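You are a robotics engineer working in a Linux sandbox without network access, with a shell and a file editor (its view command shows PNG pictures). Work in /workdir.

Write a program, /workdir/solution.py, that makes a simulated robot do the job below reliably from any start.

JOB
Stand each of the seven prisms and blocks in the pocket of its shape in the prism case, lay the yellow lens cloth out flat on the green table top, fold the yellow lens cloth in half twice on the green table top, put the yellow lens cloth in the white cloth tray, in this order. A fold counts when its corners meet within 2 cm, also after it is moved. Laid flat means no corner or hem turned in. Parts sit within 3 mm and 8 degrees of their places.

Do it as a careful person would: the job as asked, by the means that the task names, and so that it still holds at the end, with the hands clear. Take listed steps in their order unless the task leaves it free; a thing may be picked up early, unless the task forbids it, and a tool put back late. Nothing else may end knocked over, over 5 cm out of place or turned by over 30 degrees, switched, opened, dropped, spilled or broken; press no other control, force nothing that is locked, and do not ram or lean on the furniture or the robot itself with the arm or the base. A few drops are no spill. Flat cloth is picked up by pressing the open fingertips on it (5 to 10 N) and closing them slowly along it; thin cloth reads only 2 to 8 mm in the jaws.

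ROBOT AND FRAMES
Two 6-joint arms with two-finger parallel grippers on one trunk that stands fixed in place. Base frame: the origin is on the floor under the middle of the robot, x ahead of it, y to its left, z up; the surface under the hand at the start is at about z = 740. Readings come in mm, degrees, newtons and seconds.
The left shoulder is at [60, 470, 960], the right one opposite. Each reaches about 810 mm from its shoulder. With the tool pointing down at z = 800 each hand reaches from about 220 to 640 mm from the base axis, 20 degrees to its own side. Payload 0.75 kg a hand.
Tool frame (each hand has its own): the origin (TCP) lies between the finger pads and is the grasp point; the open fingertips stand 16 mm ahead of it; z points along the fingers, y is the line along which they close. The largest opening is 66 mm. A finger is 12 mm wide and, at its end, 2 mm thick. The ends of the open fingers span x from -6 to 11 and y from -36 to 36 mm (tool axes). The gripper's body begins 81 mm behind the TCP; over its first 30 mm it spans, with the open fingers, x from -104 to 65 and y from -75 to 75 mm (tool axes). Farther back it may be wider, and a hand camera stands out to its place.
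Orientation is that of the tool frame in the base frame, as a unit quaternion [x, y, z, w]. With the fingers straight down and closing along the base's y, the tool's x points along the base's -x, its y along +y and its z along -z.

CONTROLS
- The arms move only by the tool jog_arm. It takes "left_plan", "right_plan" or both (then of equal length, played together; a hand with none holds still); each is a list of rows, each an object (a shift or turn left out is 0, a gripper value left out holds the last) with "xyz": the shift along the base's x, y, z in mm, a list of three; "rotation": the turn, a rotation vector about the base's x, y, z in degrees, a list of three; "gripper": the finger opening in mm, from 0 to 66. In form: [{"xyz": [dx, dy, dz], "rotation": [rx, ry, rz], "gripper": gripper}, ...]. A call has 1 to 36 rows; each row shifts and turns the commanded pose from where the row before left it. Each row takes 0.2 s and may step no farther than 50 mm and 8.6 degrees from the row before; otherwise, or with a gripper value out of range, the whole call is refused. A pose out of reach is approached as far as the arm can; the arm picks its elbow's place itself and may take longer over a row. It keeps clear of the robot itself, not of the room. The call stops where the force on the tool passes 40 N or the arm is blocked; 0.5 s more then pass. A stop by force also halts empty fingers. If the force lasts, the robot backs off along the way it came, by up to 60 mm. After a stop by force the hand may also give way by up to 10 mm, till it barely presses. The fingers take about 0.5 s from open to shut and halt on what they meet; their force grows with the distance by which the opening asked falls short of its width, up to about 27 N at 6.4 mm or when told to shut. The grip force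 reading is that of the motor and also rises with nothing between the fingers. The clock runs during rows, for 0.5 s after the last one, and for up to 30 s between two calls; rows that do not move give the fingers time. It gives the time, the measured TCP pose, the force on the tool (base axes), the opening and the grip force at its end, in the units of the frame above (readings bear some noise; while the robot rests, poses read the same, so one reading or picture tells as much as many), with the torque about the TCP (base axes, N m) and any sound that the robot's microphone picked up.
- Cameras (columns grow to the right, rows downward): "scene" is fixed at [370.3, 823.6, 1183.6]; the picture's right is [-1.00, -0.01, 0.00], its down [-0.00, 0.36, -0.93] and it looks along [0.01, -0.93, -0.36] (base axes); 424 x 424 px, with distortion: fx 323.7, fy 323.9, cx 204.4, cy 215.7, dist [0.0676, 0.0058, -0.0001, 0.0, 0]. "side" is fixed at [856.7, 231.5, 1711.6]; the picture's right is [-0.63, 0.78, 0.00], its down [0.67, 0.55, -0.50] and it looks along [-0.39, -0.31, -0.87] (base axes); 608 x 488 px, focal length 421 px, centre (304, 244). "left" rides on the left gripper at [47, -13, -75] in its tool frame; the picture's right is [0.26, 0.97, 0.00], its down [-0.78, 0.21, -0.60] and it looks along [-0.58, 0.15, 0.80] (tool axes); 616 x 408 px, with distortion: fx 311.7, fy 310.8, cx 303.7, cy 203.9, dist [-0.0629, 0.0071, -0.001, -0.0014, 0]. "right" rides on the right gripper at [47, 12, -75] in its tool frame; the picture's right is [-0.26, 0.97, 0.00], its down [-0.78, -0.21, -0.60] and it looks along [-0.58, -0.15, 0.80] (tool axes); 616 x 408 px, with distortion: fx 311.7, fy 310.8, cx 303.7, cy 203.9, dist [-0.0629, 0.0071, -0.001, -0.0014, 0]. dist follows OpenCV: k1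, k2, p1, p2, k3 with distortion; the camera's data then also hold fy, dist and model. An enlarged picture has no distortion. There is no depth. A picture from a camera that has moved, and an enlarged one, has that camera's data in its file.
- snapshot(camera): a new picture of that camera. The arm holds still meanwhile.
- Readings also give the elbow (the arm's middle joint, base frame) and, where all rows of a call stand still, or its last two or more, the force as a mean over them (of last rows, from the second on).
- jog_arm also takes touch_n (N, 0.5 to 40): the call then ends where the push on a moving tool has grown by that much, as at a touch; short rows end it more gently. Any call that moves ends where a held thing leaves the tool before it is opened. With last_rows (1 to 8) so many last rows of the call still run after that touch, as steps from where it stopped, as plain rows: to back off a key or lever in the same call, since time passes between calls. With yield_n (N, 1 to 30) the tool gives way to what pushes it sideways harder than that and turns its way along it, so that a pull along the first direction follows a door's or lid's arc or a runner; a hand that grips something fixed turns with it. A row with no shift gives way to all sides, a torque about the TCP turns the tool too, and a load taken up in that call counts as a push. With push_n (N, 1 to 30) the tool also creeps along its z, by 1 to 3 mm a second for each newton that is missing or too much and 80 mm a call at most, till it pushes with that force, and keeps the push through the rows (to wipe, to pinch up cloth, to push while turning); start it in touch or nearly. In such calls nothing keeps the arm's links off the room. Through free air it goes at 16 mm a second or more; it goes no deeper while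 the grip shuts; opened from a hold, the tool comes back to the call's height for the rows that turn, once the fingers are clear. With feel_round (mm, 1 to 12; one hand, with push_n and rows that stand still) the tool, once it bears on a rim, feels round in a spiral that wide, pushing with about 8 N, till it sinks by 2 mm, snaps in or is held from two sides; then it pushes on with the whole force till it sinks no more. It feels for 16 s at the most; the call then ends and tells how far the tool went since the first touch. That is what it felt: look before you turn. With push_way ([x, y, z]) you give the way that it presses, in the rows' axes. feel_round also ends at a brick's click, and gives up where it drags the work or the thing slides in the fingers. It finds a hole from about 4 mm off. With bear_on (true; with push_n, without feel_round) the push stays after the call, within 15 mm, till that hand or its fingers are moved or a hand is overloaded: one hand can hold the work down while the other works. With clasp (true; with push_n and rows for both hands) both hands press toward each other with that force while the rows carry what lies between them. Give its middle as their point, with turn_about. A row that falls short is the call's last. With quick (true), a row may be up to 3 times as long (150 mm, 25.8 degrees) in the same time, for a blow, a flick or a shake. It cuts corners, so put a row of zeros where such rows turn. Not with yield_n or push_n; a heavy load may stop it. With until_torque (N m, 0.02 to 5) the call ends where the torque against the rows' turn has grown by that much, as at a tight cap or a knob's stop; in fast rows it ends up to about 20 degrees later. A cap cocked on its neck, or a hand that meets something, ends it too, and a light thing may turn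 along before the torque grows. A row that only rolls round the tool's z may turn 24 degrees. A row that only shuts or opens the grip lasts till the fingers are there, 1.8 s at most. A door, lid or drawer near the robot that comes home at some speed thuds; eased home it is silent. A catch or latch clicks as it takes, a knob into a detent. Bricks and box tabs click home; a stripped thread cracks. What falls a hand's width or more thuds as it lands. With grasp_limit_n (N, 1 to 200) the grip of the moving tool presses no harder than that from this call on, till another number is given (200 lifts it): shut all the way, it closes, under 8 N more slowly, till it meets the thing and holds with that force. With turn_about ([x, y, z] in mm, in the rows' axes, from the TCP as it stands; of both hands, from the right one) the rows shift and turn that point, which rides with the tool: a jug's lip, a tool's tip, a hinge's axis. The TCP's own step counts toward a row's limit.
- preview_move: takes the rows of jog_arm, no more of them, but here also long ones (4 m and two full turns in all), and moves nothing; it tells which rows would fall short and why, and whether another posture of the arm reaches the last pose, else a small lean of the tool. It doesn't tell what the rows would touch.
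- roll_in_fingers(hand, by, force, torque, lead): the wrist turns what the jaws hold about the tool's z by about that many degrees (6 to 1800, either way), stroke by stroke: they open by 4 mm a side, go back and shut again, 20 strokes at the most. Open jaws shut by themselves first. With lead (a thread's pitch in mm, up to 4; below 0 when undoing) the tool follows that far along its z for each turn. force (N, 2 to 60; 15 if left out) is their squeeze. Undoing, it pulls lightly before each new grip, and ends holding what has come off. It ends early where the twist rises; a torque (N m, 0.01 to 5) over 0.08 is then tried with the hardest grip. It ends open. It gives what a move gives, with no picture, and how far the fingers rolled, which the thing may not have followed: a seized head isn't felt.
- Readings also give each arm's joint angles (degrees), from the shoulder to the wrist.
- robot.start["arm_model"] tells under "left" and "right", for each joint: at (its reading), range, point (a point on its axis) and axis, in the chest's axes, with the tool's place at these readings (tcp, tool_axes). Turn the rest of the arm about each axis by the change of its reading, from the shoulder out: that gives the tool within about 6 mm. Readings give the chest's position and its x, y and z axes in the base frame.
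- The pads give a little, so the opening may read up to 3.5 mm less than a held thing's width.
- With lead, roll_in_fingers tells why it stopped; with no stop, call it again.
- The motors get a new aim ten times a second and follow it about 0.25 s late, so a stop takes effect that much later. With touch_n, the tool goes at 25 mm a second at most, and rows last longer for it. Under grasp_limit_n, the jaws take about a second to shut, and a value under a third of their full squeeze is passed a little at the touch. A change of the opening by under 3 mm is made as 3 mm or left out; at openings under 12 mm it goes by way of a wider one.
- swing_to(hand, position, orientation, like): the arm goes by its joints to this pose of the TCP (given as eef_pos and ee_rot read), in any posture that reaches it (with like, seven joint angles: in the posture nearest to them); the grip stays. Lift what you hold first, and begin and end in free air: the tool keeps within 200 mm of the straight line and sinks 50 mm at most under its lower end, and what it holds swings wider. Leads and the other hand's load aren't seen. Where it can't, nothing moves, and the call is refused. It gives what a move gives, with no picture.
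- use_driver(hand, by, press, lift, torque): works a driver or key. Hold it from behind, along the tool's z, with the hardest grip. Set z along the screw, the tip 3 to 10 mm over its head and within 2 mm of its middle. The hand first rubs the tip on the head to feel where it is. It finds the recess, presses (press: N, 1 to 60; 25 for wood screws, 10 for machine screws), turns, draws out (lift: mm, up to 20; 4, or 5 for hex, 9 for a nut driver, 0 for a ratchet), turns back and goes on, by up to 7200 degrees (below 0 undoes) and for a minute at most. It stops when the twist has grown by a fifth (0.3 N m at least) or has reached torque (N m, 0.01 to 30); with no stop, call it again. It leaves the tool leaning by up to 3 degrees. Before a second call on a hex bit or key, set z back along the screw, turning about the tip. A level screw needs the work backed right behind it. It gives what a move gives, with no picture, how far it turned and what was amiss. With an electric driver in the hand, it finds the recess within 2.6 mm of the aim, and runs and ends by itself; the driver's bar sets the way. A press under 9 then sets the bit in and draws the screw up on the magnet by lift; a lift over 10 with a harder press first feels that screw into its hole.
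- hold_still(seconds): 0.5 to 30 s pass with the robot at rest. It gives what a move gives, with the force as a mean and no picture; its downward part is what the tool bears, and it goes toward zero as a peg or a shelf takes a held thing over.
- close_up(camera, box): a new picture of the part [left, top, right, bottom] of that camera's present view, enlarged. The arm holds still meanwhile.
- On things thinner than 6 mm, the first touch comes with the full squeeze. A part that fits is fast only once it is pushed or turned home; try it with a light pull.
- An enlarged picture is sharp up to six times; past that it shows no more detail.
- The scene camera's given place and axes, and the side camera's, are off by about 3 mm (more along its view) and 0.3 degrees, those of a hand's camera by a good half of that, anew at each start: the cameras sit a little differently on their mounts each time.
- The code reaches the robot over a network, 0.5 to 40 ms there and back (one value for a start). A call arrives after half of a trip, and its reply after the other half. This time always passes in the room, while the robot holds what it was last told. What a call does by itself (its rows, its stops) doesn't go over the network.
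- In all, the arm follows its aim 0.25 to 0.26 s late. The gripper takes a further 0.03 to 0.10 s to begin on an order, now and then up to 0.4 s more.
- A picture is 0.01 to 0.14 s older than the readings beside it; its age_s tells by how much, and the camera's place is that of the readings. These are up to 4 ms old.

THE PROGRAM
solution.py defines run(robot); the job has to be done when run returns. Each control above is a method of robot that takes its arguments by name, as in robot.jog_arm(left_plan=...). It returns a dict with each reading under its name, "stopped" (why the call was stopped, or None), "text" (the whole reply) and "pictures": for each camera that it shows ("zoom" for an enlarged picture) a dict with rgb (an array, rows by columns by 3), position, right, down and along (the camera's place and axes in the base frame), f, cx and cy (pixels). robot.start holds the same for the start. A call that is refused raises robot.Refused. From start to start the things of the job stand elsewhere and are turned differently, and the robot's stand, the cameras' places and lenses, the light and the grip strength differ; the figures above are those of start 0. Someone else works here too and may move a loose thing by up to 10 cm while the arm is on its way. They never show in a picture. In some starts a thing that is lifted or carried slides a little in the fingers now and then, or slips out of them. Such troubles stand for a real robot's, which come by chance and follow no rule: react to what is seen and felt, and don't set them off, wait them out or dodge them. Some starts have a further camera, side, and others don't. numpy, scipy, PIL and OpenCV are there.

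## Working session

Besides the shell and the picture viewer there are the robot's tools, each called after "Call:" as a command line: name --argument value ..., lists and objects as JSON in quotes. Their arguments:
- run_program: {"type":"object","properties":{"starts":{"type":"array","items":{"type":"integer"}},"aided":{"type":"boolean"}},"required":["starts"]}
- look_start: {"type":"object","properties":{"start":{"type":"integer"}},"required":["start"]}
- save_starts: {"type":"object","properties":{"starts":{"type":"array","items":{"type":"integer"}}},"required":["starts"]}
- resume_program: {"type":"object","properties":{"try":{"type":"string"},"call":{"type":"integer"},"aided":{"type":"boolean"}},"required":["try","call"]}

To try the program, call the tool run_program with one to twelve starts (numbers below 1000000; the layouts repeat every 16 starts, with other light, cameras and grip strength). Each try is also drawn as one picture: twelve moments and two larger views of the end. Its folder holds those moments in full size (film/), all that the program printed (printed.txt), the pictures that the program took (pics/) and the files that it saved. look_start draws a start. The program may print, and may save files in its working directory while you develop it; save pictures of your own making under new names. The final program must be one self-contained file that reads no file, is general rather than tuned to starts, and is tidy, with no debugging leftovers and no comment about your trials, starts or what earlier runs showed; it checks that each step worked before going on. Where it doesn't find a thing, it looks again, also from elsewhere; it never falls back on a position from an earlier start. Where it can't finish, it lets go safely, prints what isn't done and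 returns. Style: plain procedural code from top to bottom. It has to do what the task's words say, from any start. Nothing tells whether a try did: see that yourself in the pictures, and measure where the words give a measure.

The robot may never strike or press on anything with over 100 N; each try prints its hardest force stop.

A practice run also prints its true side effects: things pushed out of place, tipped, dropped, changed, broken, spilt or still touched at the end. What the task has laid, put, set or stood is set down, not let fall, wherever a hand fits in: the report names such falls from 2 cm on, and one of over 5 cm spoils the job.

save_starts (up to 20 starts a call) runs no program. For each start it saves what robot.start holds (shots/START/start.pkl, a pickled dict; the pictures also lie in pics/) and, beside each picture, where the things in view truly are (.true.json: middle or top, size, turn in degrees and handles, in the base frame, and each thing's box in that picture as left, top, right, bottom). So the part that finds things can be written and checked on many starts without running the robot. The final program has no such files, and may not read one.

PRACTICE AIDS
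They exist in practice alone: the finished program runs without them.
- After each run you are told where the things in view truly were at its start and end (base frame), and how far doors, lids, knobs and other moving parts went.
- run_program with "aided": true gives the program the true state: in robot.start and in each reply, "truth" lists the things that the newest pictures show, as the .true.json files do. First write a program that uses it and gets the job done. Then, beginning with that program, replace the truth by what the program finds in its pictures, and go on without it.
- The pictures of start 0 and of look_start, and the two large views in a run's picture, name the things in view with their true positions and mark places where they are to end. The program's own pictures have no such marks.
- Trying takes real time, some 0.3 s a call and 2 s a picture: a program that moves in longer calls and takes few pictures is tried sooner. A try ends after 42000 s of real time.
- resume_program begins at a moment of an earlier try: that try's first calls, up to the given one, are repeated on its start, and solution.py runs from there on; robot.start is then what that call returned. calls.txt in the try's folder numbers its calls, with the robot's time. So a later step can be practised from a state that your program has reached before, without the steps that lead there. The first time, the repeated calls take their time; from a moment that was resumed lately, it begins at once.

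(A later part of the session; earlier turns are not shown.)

```bash
cd /workdir && cat src/87_folds.py src/88_job.py dev/cj.py dev/mk.sh dev/e60.py dev/l2.sh
```

```text
# ---------------------------------------------------------------- folding the cloth

def grab(quad, side, shares, layers):
    """Pinch so many layers at a side of the cloth, with each hand at its share of that side.

    Gives the middle of the holds, as a point in the frame of that side's middle; None if the hands did not get them.
    """
    hem, spots = frame_of(on_side(quad, side)), {hand: on_side(quad, side, share) for hand, share in shares.items()}
    options = {hand: pinch_stances(hand, spot, [layers], lambda yaw: 0.5 * abs(wrap(yaw + 90.0 - spot["inward"], 180.0)))
               for hand, spot in spots.items()}
    chosen = next(joint_stances(options), None)
    step_aside(hand for hand in HANDS if hand not in shares)
    if chosen is None or not pinch(chosen):
        return None
    held = {hand: apply(inverse(hem), way["touch"] - lifted(way["corner"]["at"] - spots[hand]["at"], 0.0))
            for hand, way in chosen.items()}
    middle = np.mean(list(held.values()), axis=0)
    for hand, point in held.items():
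        world[hand]["hold"] = point - middle + 3.0 * unit(point - middle), hem[1].T @ tool(hand)[1]
    return middle


def tilted(point, R):
    """The pose that puts the lower part of the shut fingertips on a point."""
    return point + UP * (6.0 * abs(R[2, 0]) + 3.0 * abs(R[2, 1])) - R @ TIP, R


def holding_stances(hand, point, R, last):
    """Stances with the fingertips on a point that stray little from the orientation R and from the joints `last`."""
    ways, points, outward = [], things(), heading(point - world[hand]["shoulder"])
    points, height = points[np.abs(points - point).max(axis=1) < 190.0], point[2] - TABLE_Z
    for twist, lean, roll in itertools.product((0, -12, 12, -25, 25, -40, 40), (-30, -15, 0, 10, 20, 30, 45, 60), (0, -20, 20)):
        pose = tilted(point, to_matrix(roll * bearing(outward) - lean * bearing(outward + 90.0)) @ turn(2, twist) @ R)
        q, awkward = effort(hand, pose)
        if q is None or apply(pose, BODY_CORNERS)[:, 2].min() < TABLE_Z + 12.0:
            continue
        room = clearance(pose, 0.0, points)
        if room > 4.0 and pose[1][2, 2] < np.interp(height, (10.0, 120.0), (-0.66, -0.1)):
            cost = 0.5 * abs(twist) + np.interp(height, (20.0, 200.0), (0.35, 0.12)) * np.hypot(lean, roll)
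            cost += 0.6 * awkward + 3.0 * max(0.0, 14.0 - room) + 0.08 * np.abs(q - last)[3:].sum()
            ways.append({"cost": cost, "gape": 0.0, "pose": pose, "q": q})
    return sorted(ways, key=lambda way: way["cost"])


def convey(hands, steps, speed=25.0):
    """Lead the held side of the cloth through steps, each the middle of the holds and the side's inward heading.

    Tells whether the hands got through, still holding it.
    """
    poses, last = {hand: [] for hand in hands}, world
    for middle, inward in steps:
        last = next(joint_stances({
            hand: holding_stances(hand, *compose((middle, turn(2, inward)), world[hand]["hold"]), last[hand]["q"])
            for hand in hands}), None)
        if last is None:
            log("NO WAY", middle, inward)
            return False
        for hand in hands:
            poses[hand].append(last[hand]["pose"])
    for hand in hands:
        world[hand]["stance"] = dict(world[hand]["stance"], pose=poses[hand][-1])
    return all(map(has_cloth, hands)) and move(poses, speed) and all(map(has_cloth, hands))


def rising(first, top, headings):
    """Steps from the table at `first` up to the point `top`, turning from one heading to another."""
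    return [(lifted(first + t * (top - first), TABLE_Z + z * (top[2] - TABLE_Z)), headings[0] + t * wrap(np.diff(headings)[0]))
            for t, z in ((0.0, 0.14), (0.05, 0.45), (0.2, 0.8), (0.5, 0.97), (1.0, 1.0))]


def open_toward(hands, way, gape):
    """Settle at the end of a way and open, so that only the fingers on the side `way` move."""
    settle({hand: world[hand]["stance"]["pose"] for hand in hands}, 1.5, 2)
    probe("down", hands)
    plans = {hand + "_plan": [{"gripper": float(g), "xyz": (way * (gape - opening(hand)) / 12).tolist()}
                              for g in np.linspace(opening(hand), gape, 7)[1:]] + [{}] for hand in hands}
    take_readings(world["robot"].jog_arm(**plans))


def slide_off(hands, shifts):
    return move({hand: [shifted(tool(hand), shift) for shift in shifts] for hand in hands}, 10.0)


def bear_on(point, yaws, gape, travel=np.zeros(3)):
    """Set the fingertips of the hand that suits best on the cloth, with reach left for a travel. Gives the hand or None."""
    point, best = lifted(point, TABLE_Z + 2.0), (np.inf, None, None)
    for hand in HANDS:
        for way in stances(hand, [(point, yaw, lean, 0.1 * abs(lean)) for yaw in yaws for lean in (-15, 0, 15, 30, 40)], 60.0):
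            cost = way["cost"] + max(effort(hand, shifted(way["pose"], shift))[1] for shift in (travel, 45.0 * UP))
            cost += 0.03 * reach_to(hand, point) + 0.03 * np.abs(way["q"] - world[hand]["q"]).max()
            best = min(best, (cost, hand, way["pose"]), key=lambda option: option[0])
    _, hand, pose = best
    if hand is None:
        return None
    step_aside([HANDS[hand == "left"]])
    swing(hand, posture_for(hand, shifted(pose, 45.0 * UP)), TABLE_Z + 45.0, grip=gape)
    move({hand: [shifted(pose, 10.0 * UP)]}, 12.0)
    return hand if move({hand: [shifted(pose, -1.0 * UP)]}, 4.0) else None


def rub(hand, rows, force):
    take_readings(world["robot"].jog_arm(push_n=force, push_way=[0, 0, -1], **{hand + "_plan": [{}, {}] + rows + [{}]}))


def crease(quad, side, shares):
    """Press the open fingertips on spots along a fold, so that it lasts."""
    for share in shares:
        spot = on_side(quad, side, share)
        hand = bear_on(pinch_point(spot, 5.0), (spot["inward"], spot["inward"] + 180.0), 46.0)
        if hand:
            rub(hand, [{}], 7.0)
            slide_off([hand], [35.0 * UP])


def unroll(point, out):
    """Turn a hem forward: one fingertip holds the cloth at a point while the other strokes it along `out`."""
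    hand = bear_on(point, (heading(out) + 90.0, heading(out) - 90.0), 3.0, 80.0 * out)
    if hand:
        probe("pressed", [hand])
        step = {"xyz": (2.55 * out).tolist(), "rotation": (0.09 * np.cross(out, UP)).tolist()}
        rub(hand, [dict(step, gripper=float(gape)) for gape in np.linspace(3.0, 64.0, 13)[1:]], 4.0)
        probe("opened", [hand])
        slide_off([hand], [6.0 * UP, 9.0 * UP + 40.0 * out, 40.0 * UP + 50.0 * out])


def drag(point, travel):
    """Slide the cloth along the table under the fingertips."""
    hand = bear_on(point, range(-90, 91, 15), 40.0, travel)
    if hand:
        rub(hand, [{"xyz": (travel / 10).tolist()}] * 10, 3.0)
        slide_off([hand], [40.0 * UP])
        world["cloth"] = world["cloth"] + travel


def see_quadrangle():
    """The cloth's outline and its quadrangle, seen from above; two times None if there is none."""
    outline = see_cloth()
    return outline, None if outline is None else quadrangle(outline, heading(world["place"][1][:, 0]))


def measures(quad, outline, depth, length):
    """Tells whether the cloth is a rectangle of about this depth, ahead of the robot, and this length."""
    excess = sides_of(quad) - [depth, length, depth, length]
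    stray = shape_of(outline, [{"at": corner} for corner in quad])[1]
    log("MEASURES", sides_of(quad).round(), round(stray))
    return excess.min() > -22.0 and excess.max() < 18.0 and stray < 18.0


def fold_once(quad):
    """Hang the flat cloth by a hem, trail half of it onto the table and lay the other half back on it.

    Gives the side on which the hems lie, or None if the hands did not get through with it.
    """
    side = 1 if quad[1:3, 0].min() > 243.0 else 3
    ahead, width, hem = world["place"][1][:, 0], sides_of(quad)[[1, 3]].mean(), on_side(quad, side)
    bite = grab(quad, side, dict(zip(HANDS[::2 - side], (45.0 / width, 1.0 - 45.0 / width))), 1)
    if bite is None:
        return None
    out, hang = (2 - side) * ahead, CLOTH_SIDE - bite[0]
    world["cloth"] = world["place"][0] - 30.0 * ahead
    goal = world["cloth"] - CLOTH_SIDE / 4 * out, turn(2, heading(out))
    way = [(apply(goal, hang * np.array([x, 0.0, z])) + 7.0 * UP, heading(out))
           for x, z in ((-0.25, 1.16), (-0.17, 1.04), (0.07, 0.9), (0.33, 0.68), (0.55, 0.45))]
    top = apply(goal, hang * np.array([0.1, 0.0, 1.19]))
    if not convey(HANDS, rising(apply(frame_of(hem), bite), top, (hem["inward"], heading(out))) + way):
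        return None
    rim, tangents = along_outline(SQUARE * [70.0, width] + [35.0, 0.0], 5.0, 10.0)
    rim, normals = rim[rim[:, 0] < 65.0], np.cross(tangents, UP)[rim[:, 0] < 65.0]
    for reach, steps in ((45.0, ((88, 95), (47, 55))), (12.0, ((18, 26), (0, 12), (0, 7)))):
        probe("look", [])
        goal = compose(displacement(apply(goal, rim), normals @ goal[1].T, [look(hand) for hand in HANDS], reach), goal)
        if not convey(HANDS, [(apply(goal, bite + [x - 3.0, 0.0, z]), heading(goal[1][:, 0])) for x, z in steps], 18.0):
            return None
    open_toward(HANDS, -goal[1][:, 0], 36.0)
    slide_off(HANDS, [10.0 * UP, 35.0 * UP])
    return side


def fold_again(quad, outline, open_side):
    """Lay one end of the folded strip on the other. Gives the side on which the ends lie, or None."""
    hand, side = ("left", 0) if reach_to("left", on_side(quad, 2)["at"]) < 705.0 else ("right", 2)
    hem, ends = on_side(quad, side), [lifted(quad[k % 4], TABLE_Z) for k in (open_side, open_side + 1)]
    moved, goal = sorted(ends, key=lambda corner: np.linalg.norm(corner[:2] - hem["at"]))
    bite = grab(quad, side, {hand: 0.5}, 2)
    if bite is None:
        return None
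    out, first = unit(goal - moved), apply(frame_of(hem), bite)
    last = first + ((moved + goal - 2 * first) @ out + 6.0) * out
    arch = [(first + t * (last - first) + z * UP, hem["inward"]) for t, z in ((0.06, 22), (0.22, 58), (0.45, 90), (0.6, 90), (0.8, 56))]
    if not convey([hand], arch, 18.0):
        return None
    rim, normals = np.c_[outline, np.full(len(outline), TABLE_Z)], np.roll(outline, -4, axis=0) - np.roll(outline, 4, axis=0)
    near = (goal - rim) @ out < 60.0
    probe("look", [])
    crept = displacement(rim[near], np.cross(unit(np.c_[normals, np.zeros(len(rim))]), UP)[near], [look(hand)], 30.0)
    last, goal, out = apply(crept, last), apply(crept, goal), crept[1] @ out
    if not convey([hand], [(last - x * out + z * UP, hem["inward"]) for x, z in ((13, 27), (0, 12))], 18.0):
        return None
    open_toward([hand], -out, 40.0)
    slide_off([hand], [25.0 * out + 3.0 * UP, 50.0 * out + 25.0 * UP, 50.0 * out + 60.0 * UP])
    probe("released", [hand])
    unroll(goal - 106.0 * out + 52.0 * bearing(on_side(quad, open_side)["inward"]), out)
    world["cloth"] = (goal + last) / 2 - 50.0 * out
    return 2 - side


def stow(quad, side):
    """Lift the packet by all its layers at the side on which the ends lie, and trail it into the tray."""
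    tray, hem, length = world["tray"], on_side(quad, side), sides_of(quad)[[1, 3]].mean()
    bite = grab(quad, side, {"right": 0.5}, 4)
    if bite is None or opening("right") < 2.55:
        return False
    inward = hem["inward"] + wrap(heading(tray[1][:, 0]) - hem["inward"], 90.0)
    goal, hang = (tray[0] - length / 2 * bearing(inward), turn(2, inward)), length - bite[0]
    way = [(apply(goal, bite + hang * np.array([x, 0.0, z])) + 8.0 * UP, inward)
           for x, z in ((1.1, 1.22), (1.1, 1.03), (0.92, 0.88), (0.6, 0.55), (0.25, 0.2), (0.08, 0.04), (0.0, 0.0))]
    first, top = apply(frame_of(hem), bite), (hang + 62.0) * UP
    steps = rising(first, first + top + 0.3 * hang * bearing(hem["inward"]), [hem["inward"]] * 2)
    if not convey(["right"], steps + [(lifted(way[0][0], TABLE_Z) + top, inward)] + way, 18.0):
        return False
    open_toward(["right"], -goal[1][:, 0], 40.0)
    slide_off(["right"], [15.0 * UP, 50.0 * UP])
    world["cloth"] = tray[0]
    return True


def see_tray():
    """Find the tray anew, where it was or elsewhere. Tells whether it was found."""
    views = []
    for spot in (world["tray"][0], (420, -250), (420, -500), (420, 30)):
        views += watch(spot)
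        found = find_tray(views)
        if found:
            world["tray"] = found
            return True
    return False


def shift_tray(distance):
    """Push the tray to the right, or below zero to the left, and keep count of how far it has been pushed."""
    before = world["tray"]
    step_aside(["left"])
    push_tray(distance)
    world["tray"] = shifted(before, -distance * before[1][:, 1])
    see_tray()
    world["pushed"] += np.clip((before[0] - world["tray"][0]) @ before[1][:, 1], *sorted((0.0, 1.15 * distance)))


def clear_place():
    """Choose a place for the flat cloth, and push the tray aside if it is in the way. Tells whether all was found."""
    views = watch((420, -350)) + watch((420, 30))
    cloth, green, seen = chart(views)
    world.update(pushed=0.0, tray=find_tray(views), free=ndimage.binary_closing(green | cloth | ~seen, np.ones((3, 3))),
                 cloth=MAP[cloth].mean(axis=0) if cloth.any() else np.array([580.0, -300.0, TABLE_Z]))
    if world["tray"] is None:
        world["tray"] = np.array([420.0, -400.0, TABLE_Z]), np.eye(3)
        if not see_tray():
            return False
    world["place"] = choose_place(295.0, 295.0)
    need = in_the_way(rectangle(world["place"], 295.0, 295.0))
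    log("place", world["place"][0], need)
    if need > 0.0:
        shift_tray(need + 5.0)
    return True


def fold_and_stow():
    """One go at the cloth, from whatever state it is in. Gives the step that failed, or None."""
    outline = spread_cloth()
    if outline is None:
        return "laying the cloth flat"
    checkpoint("flat")
    open_side = fold_once(quadrangle(outline, heading(world["place"][1][:, 0])))
    if open_side is None:
        return "the first fold"
    outline, quad = see_quadrangle()
    result("fold1")
    if outline is None or not measures(quad, outline, CLOTH_SIDE / 2, CLOTH_SIDE):
        return "the first fold"
    crease(quad, 4 - open_side, (0.13, 0.38, 0.62, 0.87))
    outline, quad = see_quadrangle()
    result("creased1")
    if outline is None or not measures(quad, outline, CLOTH_SIDE / 2, CLOTH_SIDE):
        return "the first fold"
    checkpoint("strip")
    side = fold_again(quad, outline, open_side)
    if side is None:
        return "the second fold"
    outline, quad = see_quadrangle()
    result("fold2")
    if outline is None or not measures(quad, outline, CLOTH_SIDE / 2, CLOTH_SIDE / 2):
        return "the second fold"
    crease(quad, 2 - side, (0.27, 0.73))
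    see_tray()
    for _ in range(3):
        outline, quad = see_quadrangle()
        result("creased2")
        if outline is None or not measures(quad, outline, CLOTH_SIDE / 2, CLOTH_SIDE / 2):
            return "the second fold"
        hem, tray = lifted(on_side(quad, side)["at"], TABLE_Z), world["tray"]
        room = min((np.c_[quad, np.full(4, TABLE_Z)] - tray[0]) @ tray[1][:, 1]) - TRAY_SIDE / 2
        travel = max(30.0 - room, 0.0) * 1.5 - np.clip(1.3 * (reach_to("right", hem) - 525.0), 0.0, max(room - 45.0, 0.0))
        if abs(travel) < 15.0:
            break
        drag(quad.mean(axis=0), travel * tray[1][:, 1])
    checkpoint("packet")
    if not stow(quad, side):
        return "putting the cloth in the tray"
    outline, quad = see_quadrangle()
    result("stowed")
    measures(quad, outline, CLOTH_SIDE / 2, CLOTH_SIDE / 2)
    return None
trace('calibrate_arm','pinch','lay_down','push_tray','trail','grab','drag','fold_once','fold_again','stow',args=0)
def TC(): return np.array(TRUTH['yellow lens cloth']['own_corners'])
def own():
    t=TRUTH.get('yellow lens cloth'); return t and (np.array(t['own_corners']).astype(int).tolist(),t['lies_open'],t['top_z'])
_pw=plan_way
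def plan_way(*a):
    r=_pw(*a)
    if r is None: log('NO PLAN',_short(list(a[0].values())[0]))
    return r
_sc=see_cloth
def see_cloth():
    world['tag']='watch'; o=_sc(); world['tag']=None
    if o is not None:
        sides,stray=shape_of(o,four_corners(o,0.)); log('SEE area',area_of(o)/9e4,sides.round(),stray,own())
    return o
_insp=inspect
def inspect(ch):
    world['tag']='hover'; r=_insp(ch); world['tag']=None
    log(' inspect',{h[0]:(w['corner']['at'].round().tolist(),r and r[h]['at'].round().tolist(),round(w['yaw']),w['lean'],round(w['cost'])) for h,w in ch.items()}); return r
_pc=press_and_close
def press_and_close(ch):
    T=TC() if TRUTH else np.zeros((4,3)); _pc(ch)
    for h,w in ch.items():
        d=np.linalg.norm(T[:,:2]-w['corner']['at'],axis=1); k=d.argmin(); R=turn(2,-w['corner']['inward']); c=lifted(w['corner']['at'],TABLE_Z)
        log('PINCH',h[0],w['kind'],int(w['depth']),'off %d lean %d ang %d r %d'%(wrap(w['yaw']+90-w['corner']['inward'],180),w['lean'],w['corner']['angle'],reach_to(h,c)),'k%d d%d z%d'%(k,d[k],T[k,2]-741),'open',opening(h),'touch',(R@(w.get('touch',c)-c))[:2].round(),'pin',(R@(tip(h)-c))[:2].round())
PROBE=[True]
def probe(tag,hands):
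    if not PROBE[0]: return
    world['tag']='film:'+tag
    for h in hands: look(h)
    if tag!='look': look('scene',box_corners(lifted(TC().mean(0),770),[130,160,40]))
    world['tag']='film:look' if tag=='look' else None
    if tag!='look': log('  probe',tag,TC().astype(int).tolist(),{h[0]:(tip(h).round().astype(int).tolist(),opening(h)) for h in hands})
_disp=displacement
def displacement(*a):
    world['tag']=None; r=_disp(*a); VIEWS[-1]['fit']=(a[0],apply(r,a[0])); log('   true',TC().astype(int).tolist()); return r
def result(tag):
    if not TRUTH: return
    T=TC(); D=np.linalg.norm(T[:,None]-T[None],axis=2); VIEWS[-1]['result']=tag
    log('RES',tag,'max %.0f'%D.max(),['%d/%d: %+.0f %+.0f %+.0f'%(i,j,*(T[i]-T[j])) for i in range(4) for j in range(i) if D[i,j]<80])
def prepare(robot):
    wake_up(robot); locate_case(); swing('right',rest('right'),grip=66.)
    calibrate_arm('left',['left']); swing('left',rest('left')); calibrate_arm('right',['left','right'])
    for n in OUTLINES:
        if n in TRUTH: world['loose'][n]=(np.array(TRUTH[n]['centre']),np.eye(3))
    clear_place(); checkpoint('cal')
def cloth_job():
    r=fold_and_stow(); log('FAILED',r); print(r)
    if r: put_down(world['place'])
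    if world['pushed']>15: see_tray(); shift_tray(-world['pushed']); log('pushed',world['pushed'])
    result('end')
def run(robot): dev_run(robot,main)
#!/bin/bash
cd /workdir; cat src/*.py dev/hooks.py dev/trace.py "$@" > solution.py; python3 -m py_compile solution.py
def main(robot):
    resume(robot); world['pushed']=108.; cloth_job()
cd /workdir; date; dev/lg.sh $1 | grep -vE "devs${2:+|$2}" | sed -E "s/'.': \(\[[-0-9, ]*\], 6[0-9.]*, \[\]\),? ?//; s/, 740\]/]/g" | cut -c1-200
```

```bash
cd /workdir && cat src/70_cloth.py src/85_spread.py
```

```text
# ---------------------------------------------------------------- seeing the cloth and the tray

CLOTH_SIDE, TRAY_SIDE, TRAY_HEIGHT = 290.0, 210.0, 25.0
MAP_STEP = 2.0
MAP = grid_on((150, -800), (950, 600), MAP_STEP, TABLE_Z + 1.5)
SQUARE = np.array([[1.0, 1], [-1, 1], [-1, -1], [1, -1]]) / 2


def cloth_mask(view):
    r, g, b = np.moveaxis(cv2.GaussianBlur(view["rgb"], (0, 0), 0.6) + 4.0, -1, 0).clip(1.0)
    return (r * g > 3.0 * b * b) & (r > 0.9 * g) & (r < 1.55 * g) & (g > 35)


def largest_patch(mask):
    labels = ndimage.label(mask)[0]
    return ndimage.binary_fill_holes(labels == 1 + np.bincount(labels.ravel(), minlength=2)[1:].argmax())


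def depth_in(region):
    """How far each cell of the map lies inside a region; below zero outside it."""
    inner, outer = (cv2.distanceTransform(part.astype(np.uint8), cv2.DIST_L2, 5) for part in (region, ~region))
    return (inner - outer - np.where(region, 0.5, -0.5)).clip(-500, 500) * MAP_STEP


def map_at(values, points):
    cells = (np.asarray(points, float)[..., :2] - MAP[0, 0, :2]) / MAP_STEP
    return ndimage.map_coordinates(values, [cells[..., 1], cells[..., 0]], order=1, mode="nearest")


def region_of(polygon):
    cells = (np.asarray(polygon)[:, :2] - MAP[0, 0, :2]) / MAP_STEP * 16
    return cv2.fillPoly(np.zeros(MAP.shape[:2], np.uint8), [cells.round().astype(np.int32)], 1, shift=4) > 0


def outline_of(region):
    """Points round a region of the map, counter-clockwise and 2 mm apart."""
    contours = cv2.findContours(region.astype(np.uint8), cv2.RETR_EXTERNAL, cv2.CHAIN_APPROX_NONE)[0]
    line = max(contours, key=len)[::-1, 0] * MAP_STEP + MAP[0, 0, :2]
    line = ndimage.gaussian_filter1d(line, 0.8, axis=0, mode="wrap")
    line = np.r_[line, line[:1]]
    marks = np.r_[0.0, np.cumsum(np.linalg.norm(np.diff(line, axis=0), axis=1))]
    return np.array([np.interp(np.arange(0.0, marks[-1] - 1.0, 2.0), marks, axis) for axis in line.T]).T


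def rectangle(place, length, width):
    """The corners of a level rectangle round a pose, counter-clockwise from its far left one."""
    return apply(place, np.c_[SQUARE * [length, width], np.zeros(4)])


def swing_all(goals, floor=TABLE_Z + 70.0, grip=66.0):
    """Take hands through free air to their joints, together."""
    tracks = {hand: swing_track(hand, q, floor, ()) for hand, q in goals.items()}
    follow(pace(tracks, 45.0), {hand: [grip] for hand in goals})
    return all(gap(tool(hand), tool_at(hand, q))[0] < 15.0 or swing(hand, q, floor) for hand, q in goals.items())


def rest(hand):
    return posture_for(hand, (world[hand]["shoulder"] + [280.0, 0.0, 60.0], pointing(0.0, 15.0)))


def step_aside(hands):
    for hand in hands:
        if np.abs(world[hand]["q"] - rest(hand)).max() > 5.0:
            swing(hand, rest(hand))


def reach_to(hand, point):
    return np.linalg.norm(np.asarray(point)[..., :2] - world[hand]["shoulder"][:2], axis=-1)


def watch(spot):
    """Pictures of a spot of the table from high above, taken by the hands that are near enough."""
    target, goals = lifted(spot, TABLE_Z), {}
    near = sorted(HANDS, key=lambda hand: reach_to(hand, target))
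    near = near if reach_to(near[1], target) <= 770.0 else near[:1]
    for hand in near:
        outward = heading(target - world[hand]["shoulder"])
        options = (viewpoint(hand, target, distance, sight_line(outward, tilt), (305, 95 + 50 * len(near)), outward)
                   for distance, tilt in ((510.0, 18.0), (460.0, 5.0), (435.0, -8.0), (380.0, -15.0)))
        goals[hand] = next((q for q in options if q is not None), None)
    near = [hand for hand in near if goals[hand] is not None]
    if len(near) == 2 and apart({hand: {"q": q, "pose": tool_at(hand, q), "gape": 66.0} for hand, q in goals.items()}) < 30.0:
        near = near[:1]
    swing_all({hand: goals[hand] if hand in near else rest(hand) for hand in HANDS})
    return [look(hand) for hand in near]


def chart(views):
    """Maps of the cloth, of the bare table and of all that the views show."""
    yellow, seen = share_seen(views, [cloth_mask(view) for view in views], MAP)
    green = share_seen(views, [table_and_glass(view)[0] for view in views], MAP)[0]
    return largest_patch(yellow > np.maximum(0.3, 1.1 * green)), green > 0.3, seen > 0.5


def see_cloth():
    """The cloth's outline, from as many views as it takes to see all of it; None if it is nowhere on the table."""
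    views, spot, outline = [], world["cloth"], None
    elsewhere = [(450, -50), (520, -380), (520, 250), (680, -250), (420, -600), (420, 550)]
    for _ in range(7):
        views += watch(spot)
        cloth, _, seen = chart(views)
        if cloth.sum() * MAP_STEP ** 2 < 5000.0:
            spot = elsewhere[0]
            elsewhere = elsewhere[1:] + [spot]
            continue
        outline, world["cloth"] = outline_of(cloth), MAP[cloth].mean(axis=0)
        cut = outline[map_at(depth_in(seen), outline) < 3.0]
        if len(cut) < 3:
            break
        spot = cut[np.linalg.norm(cut - spot[:2], axis=1).argmax()]
    return outline


def area_of(outline):
    return cv2.contourArea(outline.astype(np.float32))


def four_corners(outline, out):
    """An outline's corners as a rectangle's, counter-clockwise from the far left one as seen along the heading `out`."""
    yaw = out + wrap(cv2.minAreaRect(outline.astype(np.float32))[2] - out, 90.0)
    return [{"at": outline[(outline @ bearing(yaw + angle)[:2]).argmax()], "inward": yaw + angle + 180.0, "angle": 90.0}
            for angle in (45.0, 135.0, 225.0, 315.0)]


def shape_of(outline, corners):
    """The lengths of the left, near, right and far side between four corners, and how far the outline strays from them."""
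    points = np.array([corner["at"] for corner in corners])
    stray = max(abs(cv2.pointPolygonTest(points.astype(np.float32), point, True)) for point in outline.tolist())
    return np.linalg.norm(np.roll(points, -1, axis=0) - points, axis=1), stray


def quadrangle(outline, out):
    """Where straight lines along an outline's four sides meet, counter-clockwise from the far left as seen along `out`."""
    ends, lines = np.array([corner["at"] for corner in four_corners(outline, out)]), []
    for first, last in zip(ends, np.roll(ends, -1, axis=0)):
        length, along = np.linalg.norm(last - first), unit(last - first)
        x, y = np.array([along, [-along[1], along[0]]]) @ (outline - (first + last) / 2).T
        own = (np.abs(x) < 0.5 * length - 14.0) & (np.abs(y) < 35.0)
        dx, dy, *point = cv2.fitLine((outline[own] if own.sum() > 5 else np.array([first, last])).astype(np.float32),
                                     cv2.DIST_HUBER, 1.5, 0.01, 0.01).ravel()
        lines.append([-dy, dx, dy * point[0] - dx * point[1]])
    meetings = np.cross(np.roll(lines, 1, axis=0), lines)
    return meetings[:, :2] / (meetings[:, 2:] + 1e-9)


def on_side(quad, side, share=0.5):
    """A spot on the left, near, right or far side (0 to 3) of a quadrangle, described like a corner."""
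    first, last = quad[side], quad[(side + 1) % 4]
    return {"at": first + share * (last - first), "inward": heading(last - first) + 90.0, "angle": 180.0, "square": True}


def frame_of(spot):
    return lifted(spot["at"], TABLE_Z), turn(2, spot["inward"])


def sides_of(quad):
    return np.linalg.norm(np.roll(quad, -1, axis=0) - quad, axis=1)


def displacement(points, normals, views, reach):
    """The motion on the table that lays points of the cloth's outline on its border with the green in the views."""
    offsets, pivot, slopes, misses = np.arange(-reach - 9.0, reach + 9.1), points.mean(axis=0), [], []
    for view in views:
        pixels = project(view, points[:, None] + offsets[:, None] * normals[:, None] + 1.5 * UP)
        yellow, green = (sample(mask & ~finger_mask(view), pixels) for mask in (cloth_mask(view), table_and_glass(view)[0]))
        step = ndimage.correlate1d(yellow, np.array([1.0, 1, 1, 0, -1, -1, -1]) / 3, axis=1)
        found, height = strongest_step((step * (np.roll(green, -6, axis=1) > 0.5))[:, 9:-9], offsets[9:-9])
        slopes.append(np.c_[normals[:, :2], np.radians(np.cross(points - pivot, normals)[:, 2])][height > 0.6])
        misses.append(found[height > 0.6])
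    slopes, misses, prior = np.concatenate(slopes), np.concatenate(misses), np.diag([0.01, 0.01, 0.5])
    step = robust_step(slopes, misses, 2.0, prior, robust_step(slopes, misses, reach / 4.0, prior)[0])[0]
    log("   displacement", step, len(misses), len(points), np.median(np.abs(misses - slopes @ step)) if len(misses) else None)
    R = turn(2, step[2])
    return pivot + lifted(step, 0.0) - R @ pivot, R


def find_tray(views):
    """The pose of the tray's floor, by matching a white square on the green; None if the views do not show it."""
    greens = [table_and_glass(view)[0] for view in views]
    whites = [(view["rgb"].min(axis=2) > 85) & ~green & ~cloth_mask(view) for view, green in zip(views, greens)]
    white, green = (share_seen(views, masks, MAP + (TRAY_HEIGHT - 4.0) * UP)[0] for masks in (whites, greens))
    evidence, half, best = np.float32(white * (MAP[..., 0] > 200.0) - green), 90, (0.0, None)
    for yaw in np.arange(-45.0, 45.0, 1.5):
        pattern = np.zeros((2 * half + 1, 2 * half + 1), np.float32)
        for side, value in ((TRAY_SIDE + 40.0, -1.0), (TRAY_SIDE, 1.0), (TRAY_SIDE - 70.0, 0.3)):
            corners = (SQUARE @ turn(2, yaw)[:2, :2].T * side / MAP_STEP + half) * 16
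            cv2.fillPoly(pattern, [corners.round().astype(np.int32)], value, shift=4)
        _, score, _, (x, y) = cv2.minMaxLoc(cv2.filter2D(evidence, -1, pattern / np.abs(pattern).sum()))
        if score > best[0]:
            best = (score, (lifted(MAP[y, x], TABLE_Z + 3.0), turn(2, yaw)))
    return best[1] if best[0] > 0.4 else None


def corners_along(outline):
    """The convex corners of an outline, each with its place, inward bisector and angle."""
    def angles(reach):
        ahead, behind = np.roll(outline, -reach, axis=0) - outline, np.roll(outline, reach, axis=0) - outline
        return np.degrees(np.arctan2(behind[:, 1], behind[:, 0]) - np.arctan2(ahead[:, 1], ahead[:, 0])) % 360, ahead

    wide, ahead = angles(14)
    fine = angles(6)[0]
    blunt = wide + fine
    peaks = np.flatnonzero((blunt == ndimage.minimum_filter1d(blunt, 21, mode="wrap")) & (wide < 150))
    return [{"at": outline[k], "inward": heading(ahead[k]) + wide[k] / 2, "angle": wide[k],
             "doubt": abs(wide[k] - 92.0) + 0.7 * abs(fine[k] - 98.0)} for k in peaks]


def in_the_way(corners):
    """How far the tray has to go to the right, along its own side, to leave room for a cloth with these corners."""
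    return (-(corners - world["tray"][0]) @ world["tray"][1][:, 1]).max(axis=-1) + TRAY_SIDE / 2 + 28.0


def choose_place(length, width, nearest_x=260.0):
    """The pose at which a rectangle of cloth has room, within reach of both hands; the tray may have to give way."""
    room = depth_in(world["free"] | (MAP[..., 1] < world["tray"][0][1] + 160.0) & (MAP[..., 0] > 235.0))
    clear = depth_in(~region_of(rectangle(world["case"], *2 * CASE_HALF[:2])))
    middles, best = grid_on((380, -250), (520, 200), 5.0, TABLE_Z).reshape(-1, 1, 3), (np.inf, None)
    for yaw in range(-30, 31, 5):
        corners = rectangle((np.zeros(3), turn(2, yaw)), length, width)
        rim = middles + along_outline(corners[:, :2], 20.0, 0.0)[0]
        nearest, push = map_at(clear, rim).min(axis=1), in_the_way(middles + corners)
        cost = 2.0 * (18.0 - map_at(room, rim).min(axis=1)).clip(0) + 0.4 * abs(yaw)
        cost += 3.0 * (25.0 - nearest).clip(0) + 0.4 * (55.0 - nearest).clip(0)
        cost += 0.3 * (20.0 - map_at(clear, rim + 60.0 * bearing(yaw)).min(axis=1)).clip(0)
        cost += 3.0 * (nearest_x - rim[..., 0].min(axis=1)).clip(0) + np.where(push > 0, 12.0 + 0.1 * push, 0.0)
        for hand, own in zip(HANDS, (corners[:2], corners[2:])):
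            reach = np.linalg.norm((middles + own - world[hand]["shoulder"])[..., :2], axis=2).max(axis=1)
            cost += 0.1 * (reach - 560.0).clip(0) + 0.4 * (reach - 670.0).clip(0) + 10.0 * (reach - 715.0).clip(0)
        best = min(best, (cost.min(), (middles[cost.argmin(), 0], turn(2, yaw))), key=lambda option: option[0])
    return best[1]


# ---------------------------------------------------------------- spreading the cloth

def lies_flat(outline):
    sides, stray = shape_of(outline, four_corners(outline, 0.0))
    return sides.min() > 0.915 * CLOTH_SIDE and area_of(outline) > 0.95 * CLOTH_SIDE ** 2 and stray < 13.0


def spot_on(outline, k, doubt):
    """A point of an outline, described like a corner."""
    ahead, behind = outline[(k + 12) % len(outline)] - outline[k], outline[k - 12] - outline[k]
    angle = (heading(behind) - heading(ahead)) % 360.0
    return {"at": outline[k], "inward": heading(ahead) + angle / 2, "angle": angle, "doubt": doubt}


def likely_corners(outline, last):
    """An outline's corners, with less doubt on those that the last lay makes likely to be the cloth's own."""
    corners, is_open = corners_along(outline), area_of(outline) > 0.72 * CLOTH_SIDE ** 2
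    known = [(spot, doubt) for spot, doubt in last["held"] if doubt < 12.0 or is_open]
    if last["out"] is not None:
        known.append((outline[(outline @ last["out"][:2]).argmax()], 0.0))
    for spot, doubt in known:
        near = [corner for corner in corners if np.linalg.norm(corner["at"] - spot[:2]) < 32.0]
        if not near:
            near = [spot_on(outline, np.linalg.norm(outline - spot[:2], axis=1).argmin(), 40.0)]
            corners += near
        corner = min(near, key=lambda corner: corner["doubt"])
        corner["doubt"] = corner["doubt"] + 20.0 if is_open and doubt else 1.0 + 0.2 * min(corner["doubt"], 40.0)
    for corner in corners:
        corner["doubt"] += 25.0 * sum(np.linalg.norm(corner["at"] - spot) < 40.0 for spot in last["missed"])
    return corners


def pairs_along(outline, corners, spent):
    """Pairs of spots on an outline that may be neighbouring corners of the cloth, with their doubt; the best first."""
    pairs = []
    for first in sorted(corners, key=lambda corner: corner["doubt"])[:4]:
        within = np.linalg.norm(outline - first["at"], axis=1) < 0.85 * CLOTH_SIDE
        for second in corners + [spot_on(outline, k, 50.0) for k in np.flatnonzero(within != np.roll(within, 1))]:
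            span = np.linalg.norm(first["at"] - second["at"])
            doubt = first["doubt"] + min(second["doubt"], 50.0) + 0.15 * max(0.0, 275.0 - span) + 1.5 * max(0.0, span - 298.0)
            if spent and all(min(np.linalg.norm(c["at"] - spot[:2]) for spot in spent) < 55.0 for c in (first, second)):
                doubt += 70.0
            if span > 150.0 and first["doubt"] < min(second["doubt"], 35.0):
                pairs.append((doubt, first, second))
    return sorted(pairs, key=lambda pair: pair[0])


def trailing(outline, left, right):
    """1 if the cloth lies beyond the line between two spots, as the robot sees it; -1 if it lies before it."""
    return 1.0 if (outline.mean(axis=0) - right["at"]) @ bearing(heading(left["at"] - right["at"]) - 90.0)[:2] > 0 else -1.0


def turned_stances(pair, end, across, kinds, squareness=0.0):
    """Stances for both hands on a pair of spots that suit them also when the pair has been turned to lie round `end`."""
    line = pair[0]["at"] - pair[1]["at"]
    options = {}
    for hand, corner, side in zip(HANDS, pair, (0.5, -0.5)):
        outward = heading(end + side * np.linalg.norm(line) * bearing(across) - world[hand]["shoulder"]) - across + heading(line)
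        options[hand] = pinch_stances(hand, corner, kinds, lambda yaw: 0.25 * max(0.0, abs(wrap(yaw - outward)) - 45.0)
                                      + squareness * abs(wrap(yaw - heading(line), 180.0)))
    return next(joint_stances(options), None)


def spreading_hold(outline, last, place):
    """The stances from which the cloth is likeliest to open: of both hands, or else of one; None if there are none."""
    corners, spent = likely_corners(outline, last), [spot for spot, _ in last["held"]]
    if len(spent) == 1 and last["out"] is not None:
        spent.append(outline[(outline @ last["out"][:2]).argmax()])
    best, across = (110.0, None), heading(place[1][:, 1])
    for doubt, *pair in pairs_along(outline, corners, spent)[:6]:
        for left, right in (pair, pair[::-1]):
            swivel = abs(wrap(heading(left["at"] - right["at"]) - across))
            if swivel < 125.0 and doubt < best[0]:
                end = place[0] - trailing(outline, left, right) * CLOTH_SIDE / 2 * place[1][:, 0]
                chosen = turned_stances((left, right), end, across, ["nip"])
                if chosen:
                    cost = doubt + 0.05 * swivel + 0.2 * sum(way["cost"] for way in chosen.values())
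                    best = min(best, (cost, chosen), key=lambda option: option[0])
    if best[1] is None:
        for corner, hand in itertools.product(corners, HANDS):
            for way in pinch_stances(hand, corner, ["nip"])[:1]:
                best = min(best, (corner["doubt"] + 0.3 * way["cost"] - 1e3, {hand: way}), key=lambda option: option[0])
    return best[1]


def spread_cloth():
    """Lay the cloth out flat, by hanging it from spots ever nearer to two of its corners. Gives its outline, or None."""
    place, last = world["place"], {"held": [], "out": None, "missed": []}
    for _ in range(14):
        outline = see_cloth()
        if outline is None or lies_flat(outline):
            return outline
        world["last"] = last
        checkpoint("w%d" % _)
        chosen = spreading_hold(outline, last, place)
        log("CHOSE", chosen and {h: (w["corner"]["at"].round().tolist(), round(w["corner"]["doubt"])) for h, w in chosen.items()})
        if chosen is None:
            return None
        step_aside(hand for hand in HANDS if hand not in chosen)
        if not pinch(chosen):
            last["missed"] += [way["corner"]["at"] for way in chosen.values()]
            continue
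        if len(chosen) == 1:
            out = trail_across(*chosen, place)
        else:
            out = place[1][:, 0] * trailing(outline, *(way["corner"] for way in chosen.values()))
            if lay_down(place[0] - (CLOTH_SIDE / 2 - 15.0) * out, out, heading(place[1][:, 1]), 280.0, 340.0) is None:
                out = None
        held = [(tip(hand), way["corner"]["doubt"]) for hand, way in chosen.items()]
        last = {"held": [] if out is None else held, "out": out, "missed": []}
        put_down(place)
        world["cloth"] = place[0]
    return None
```

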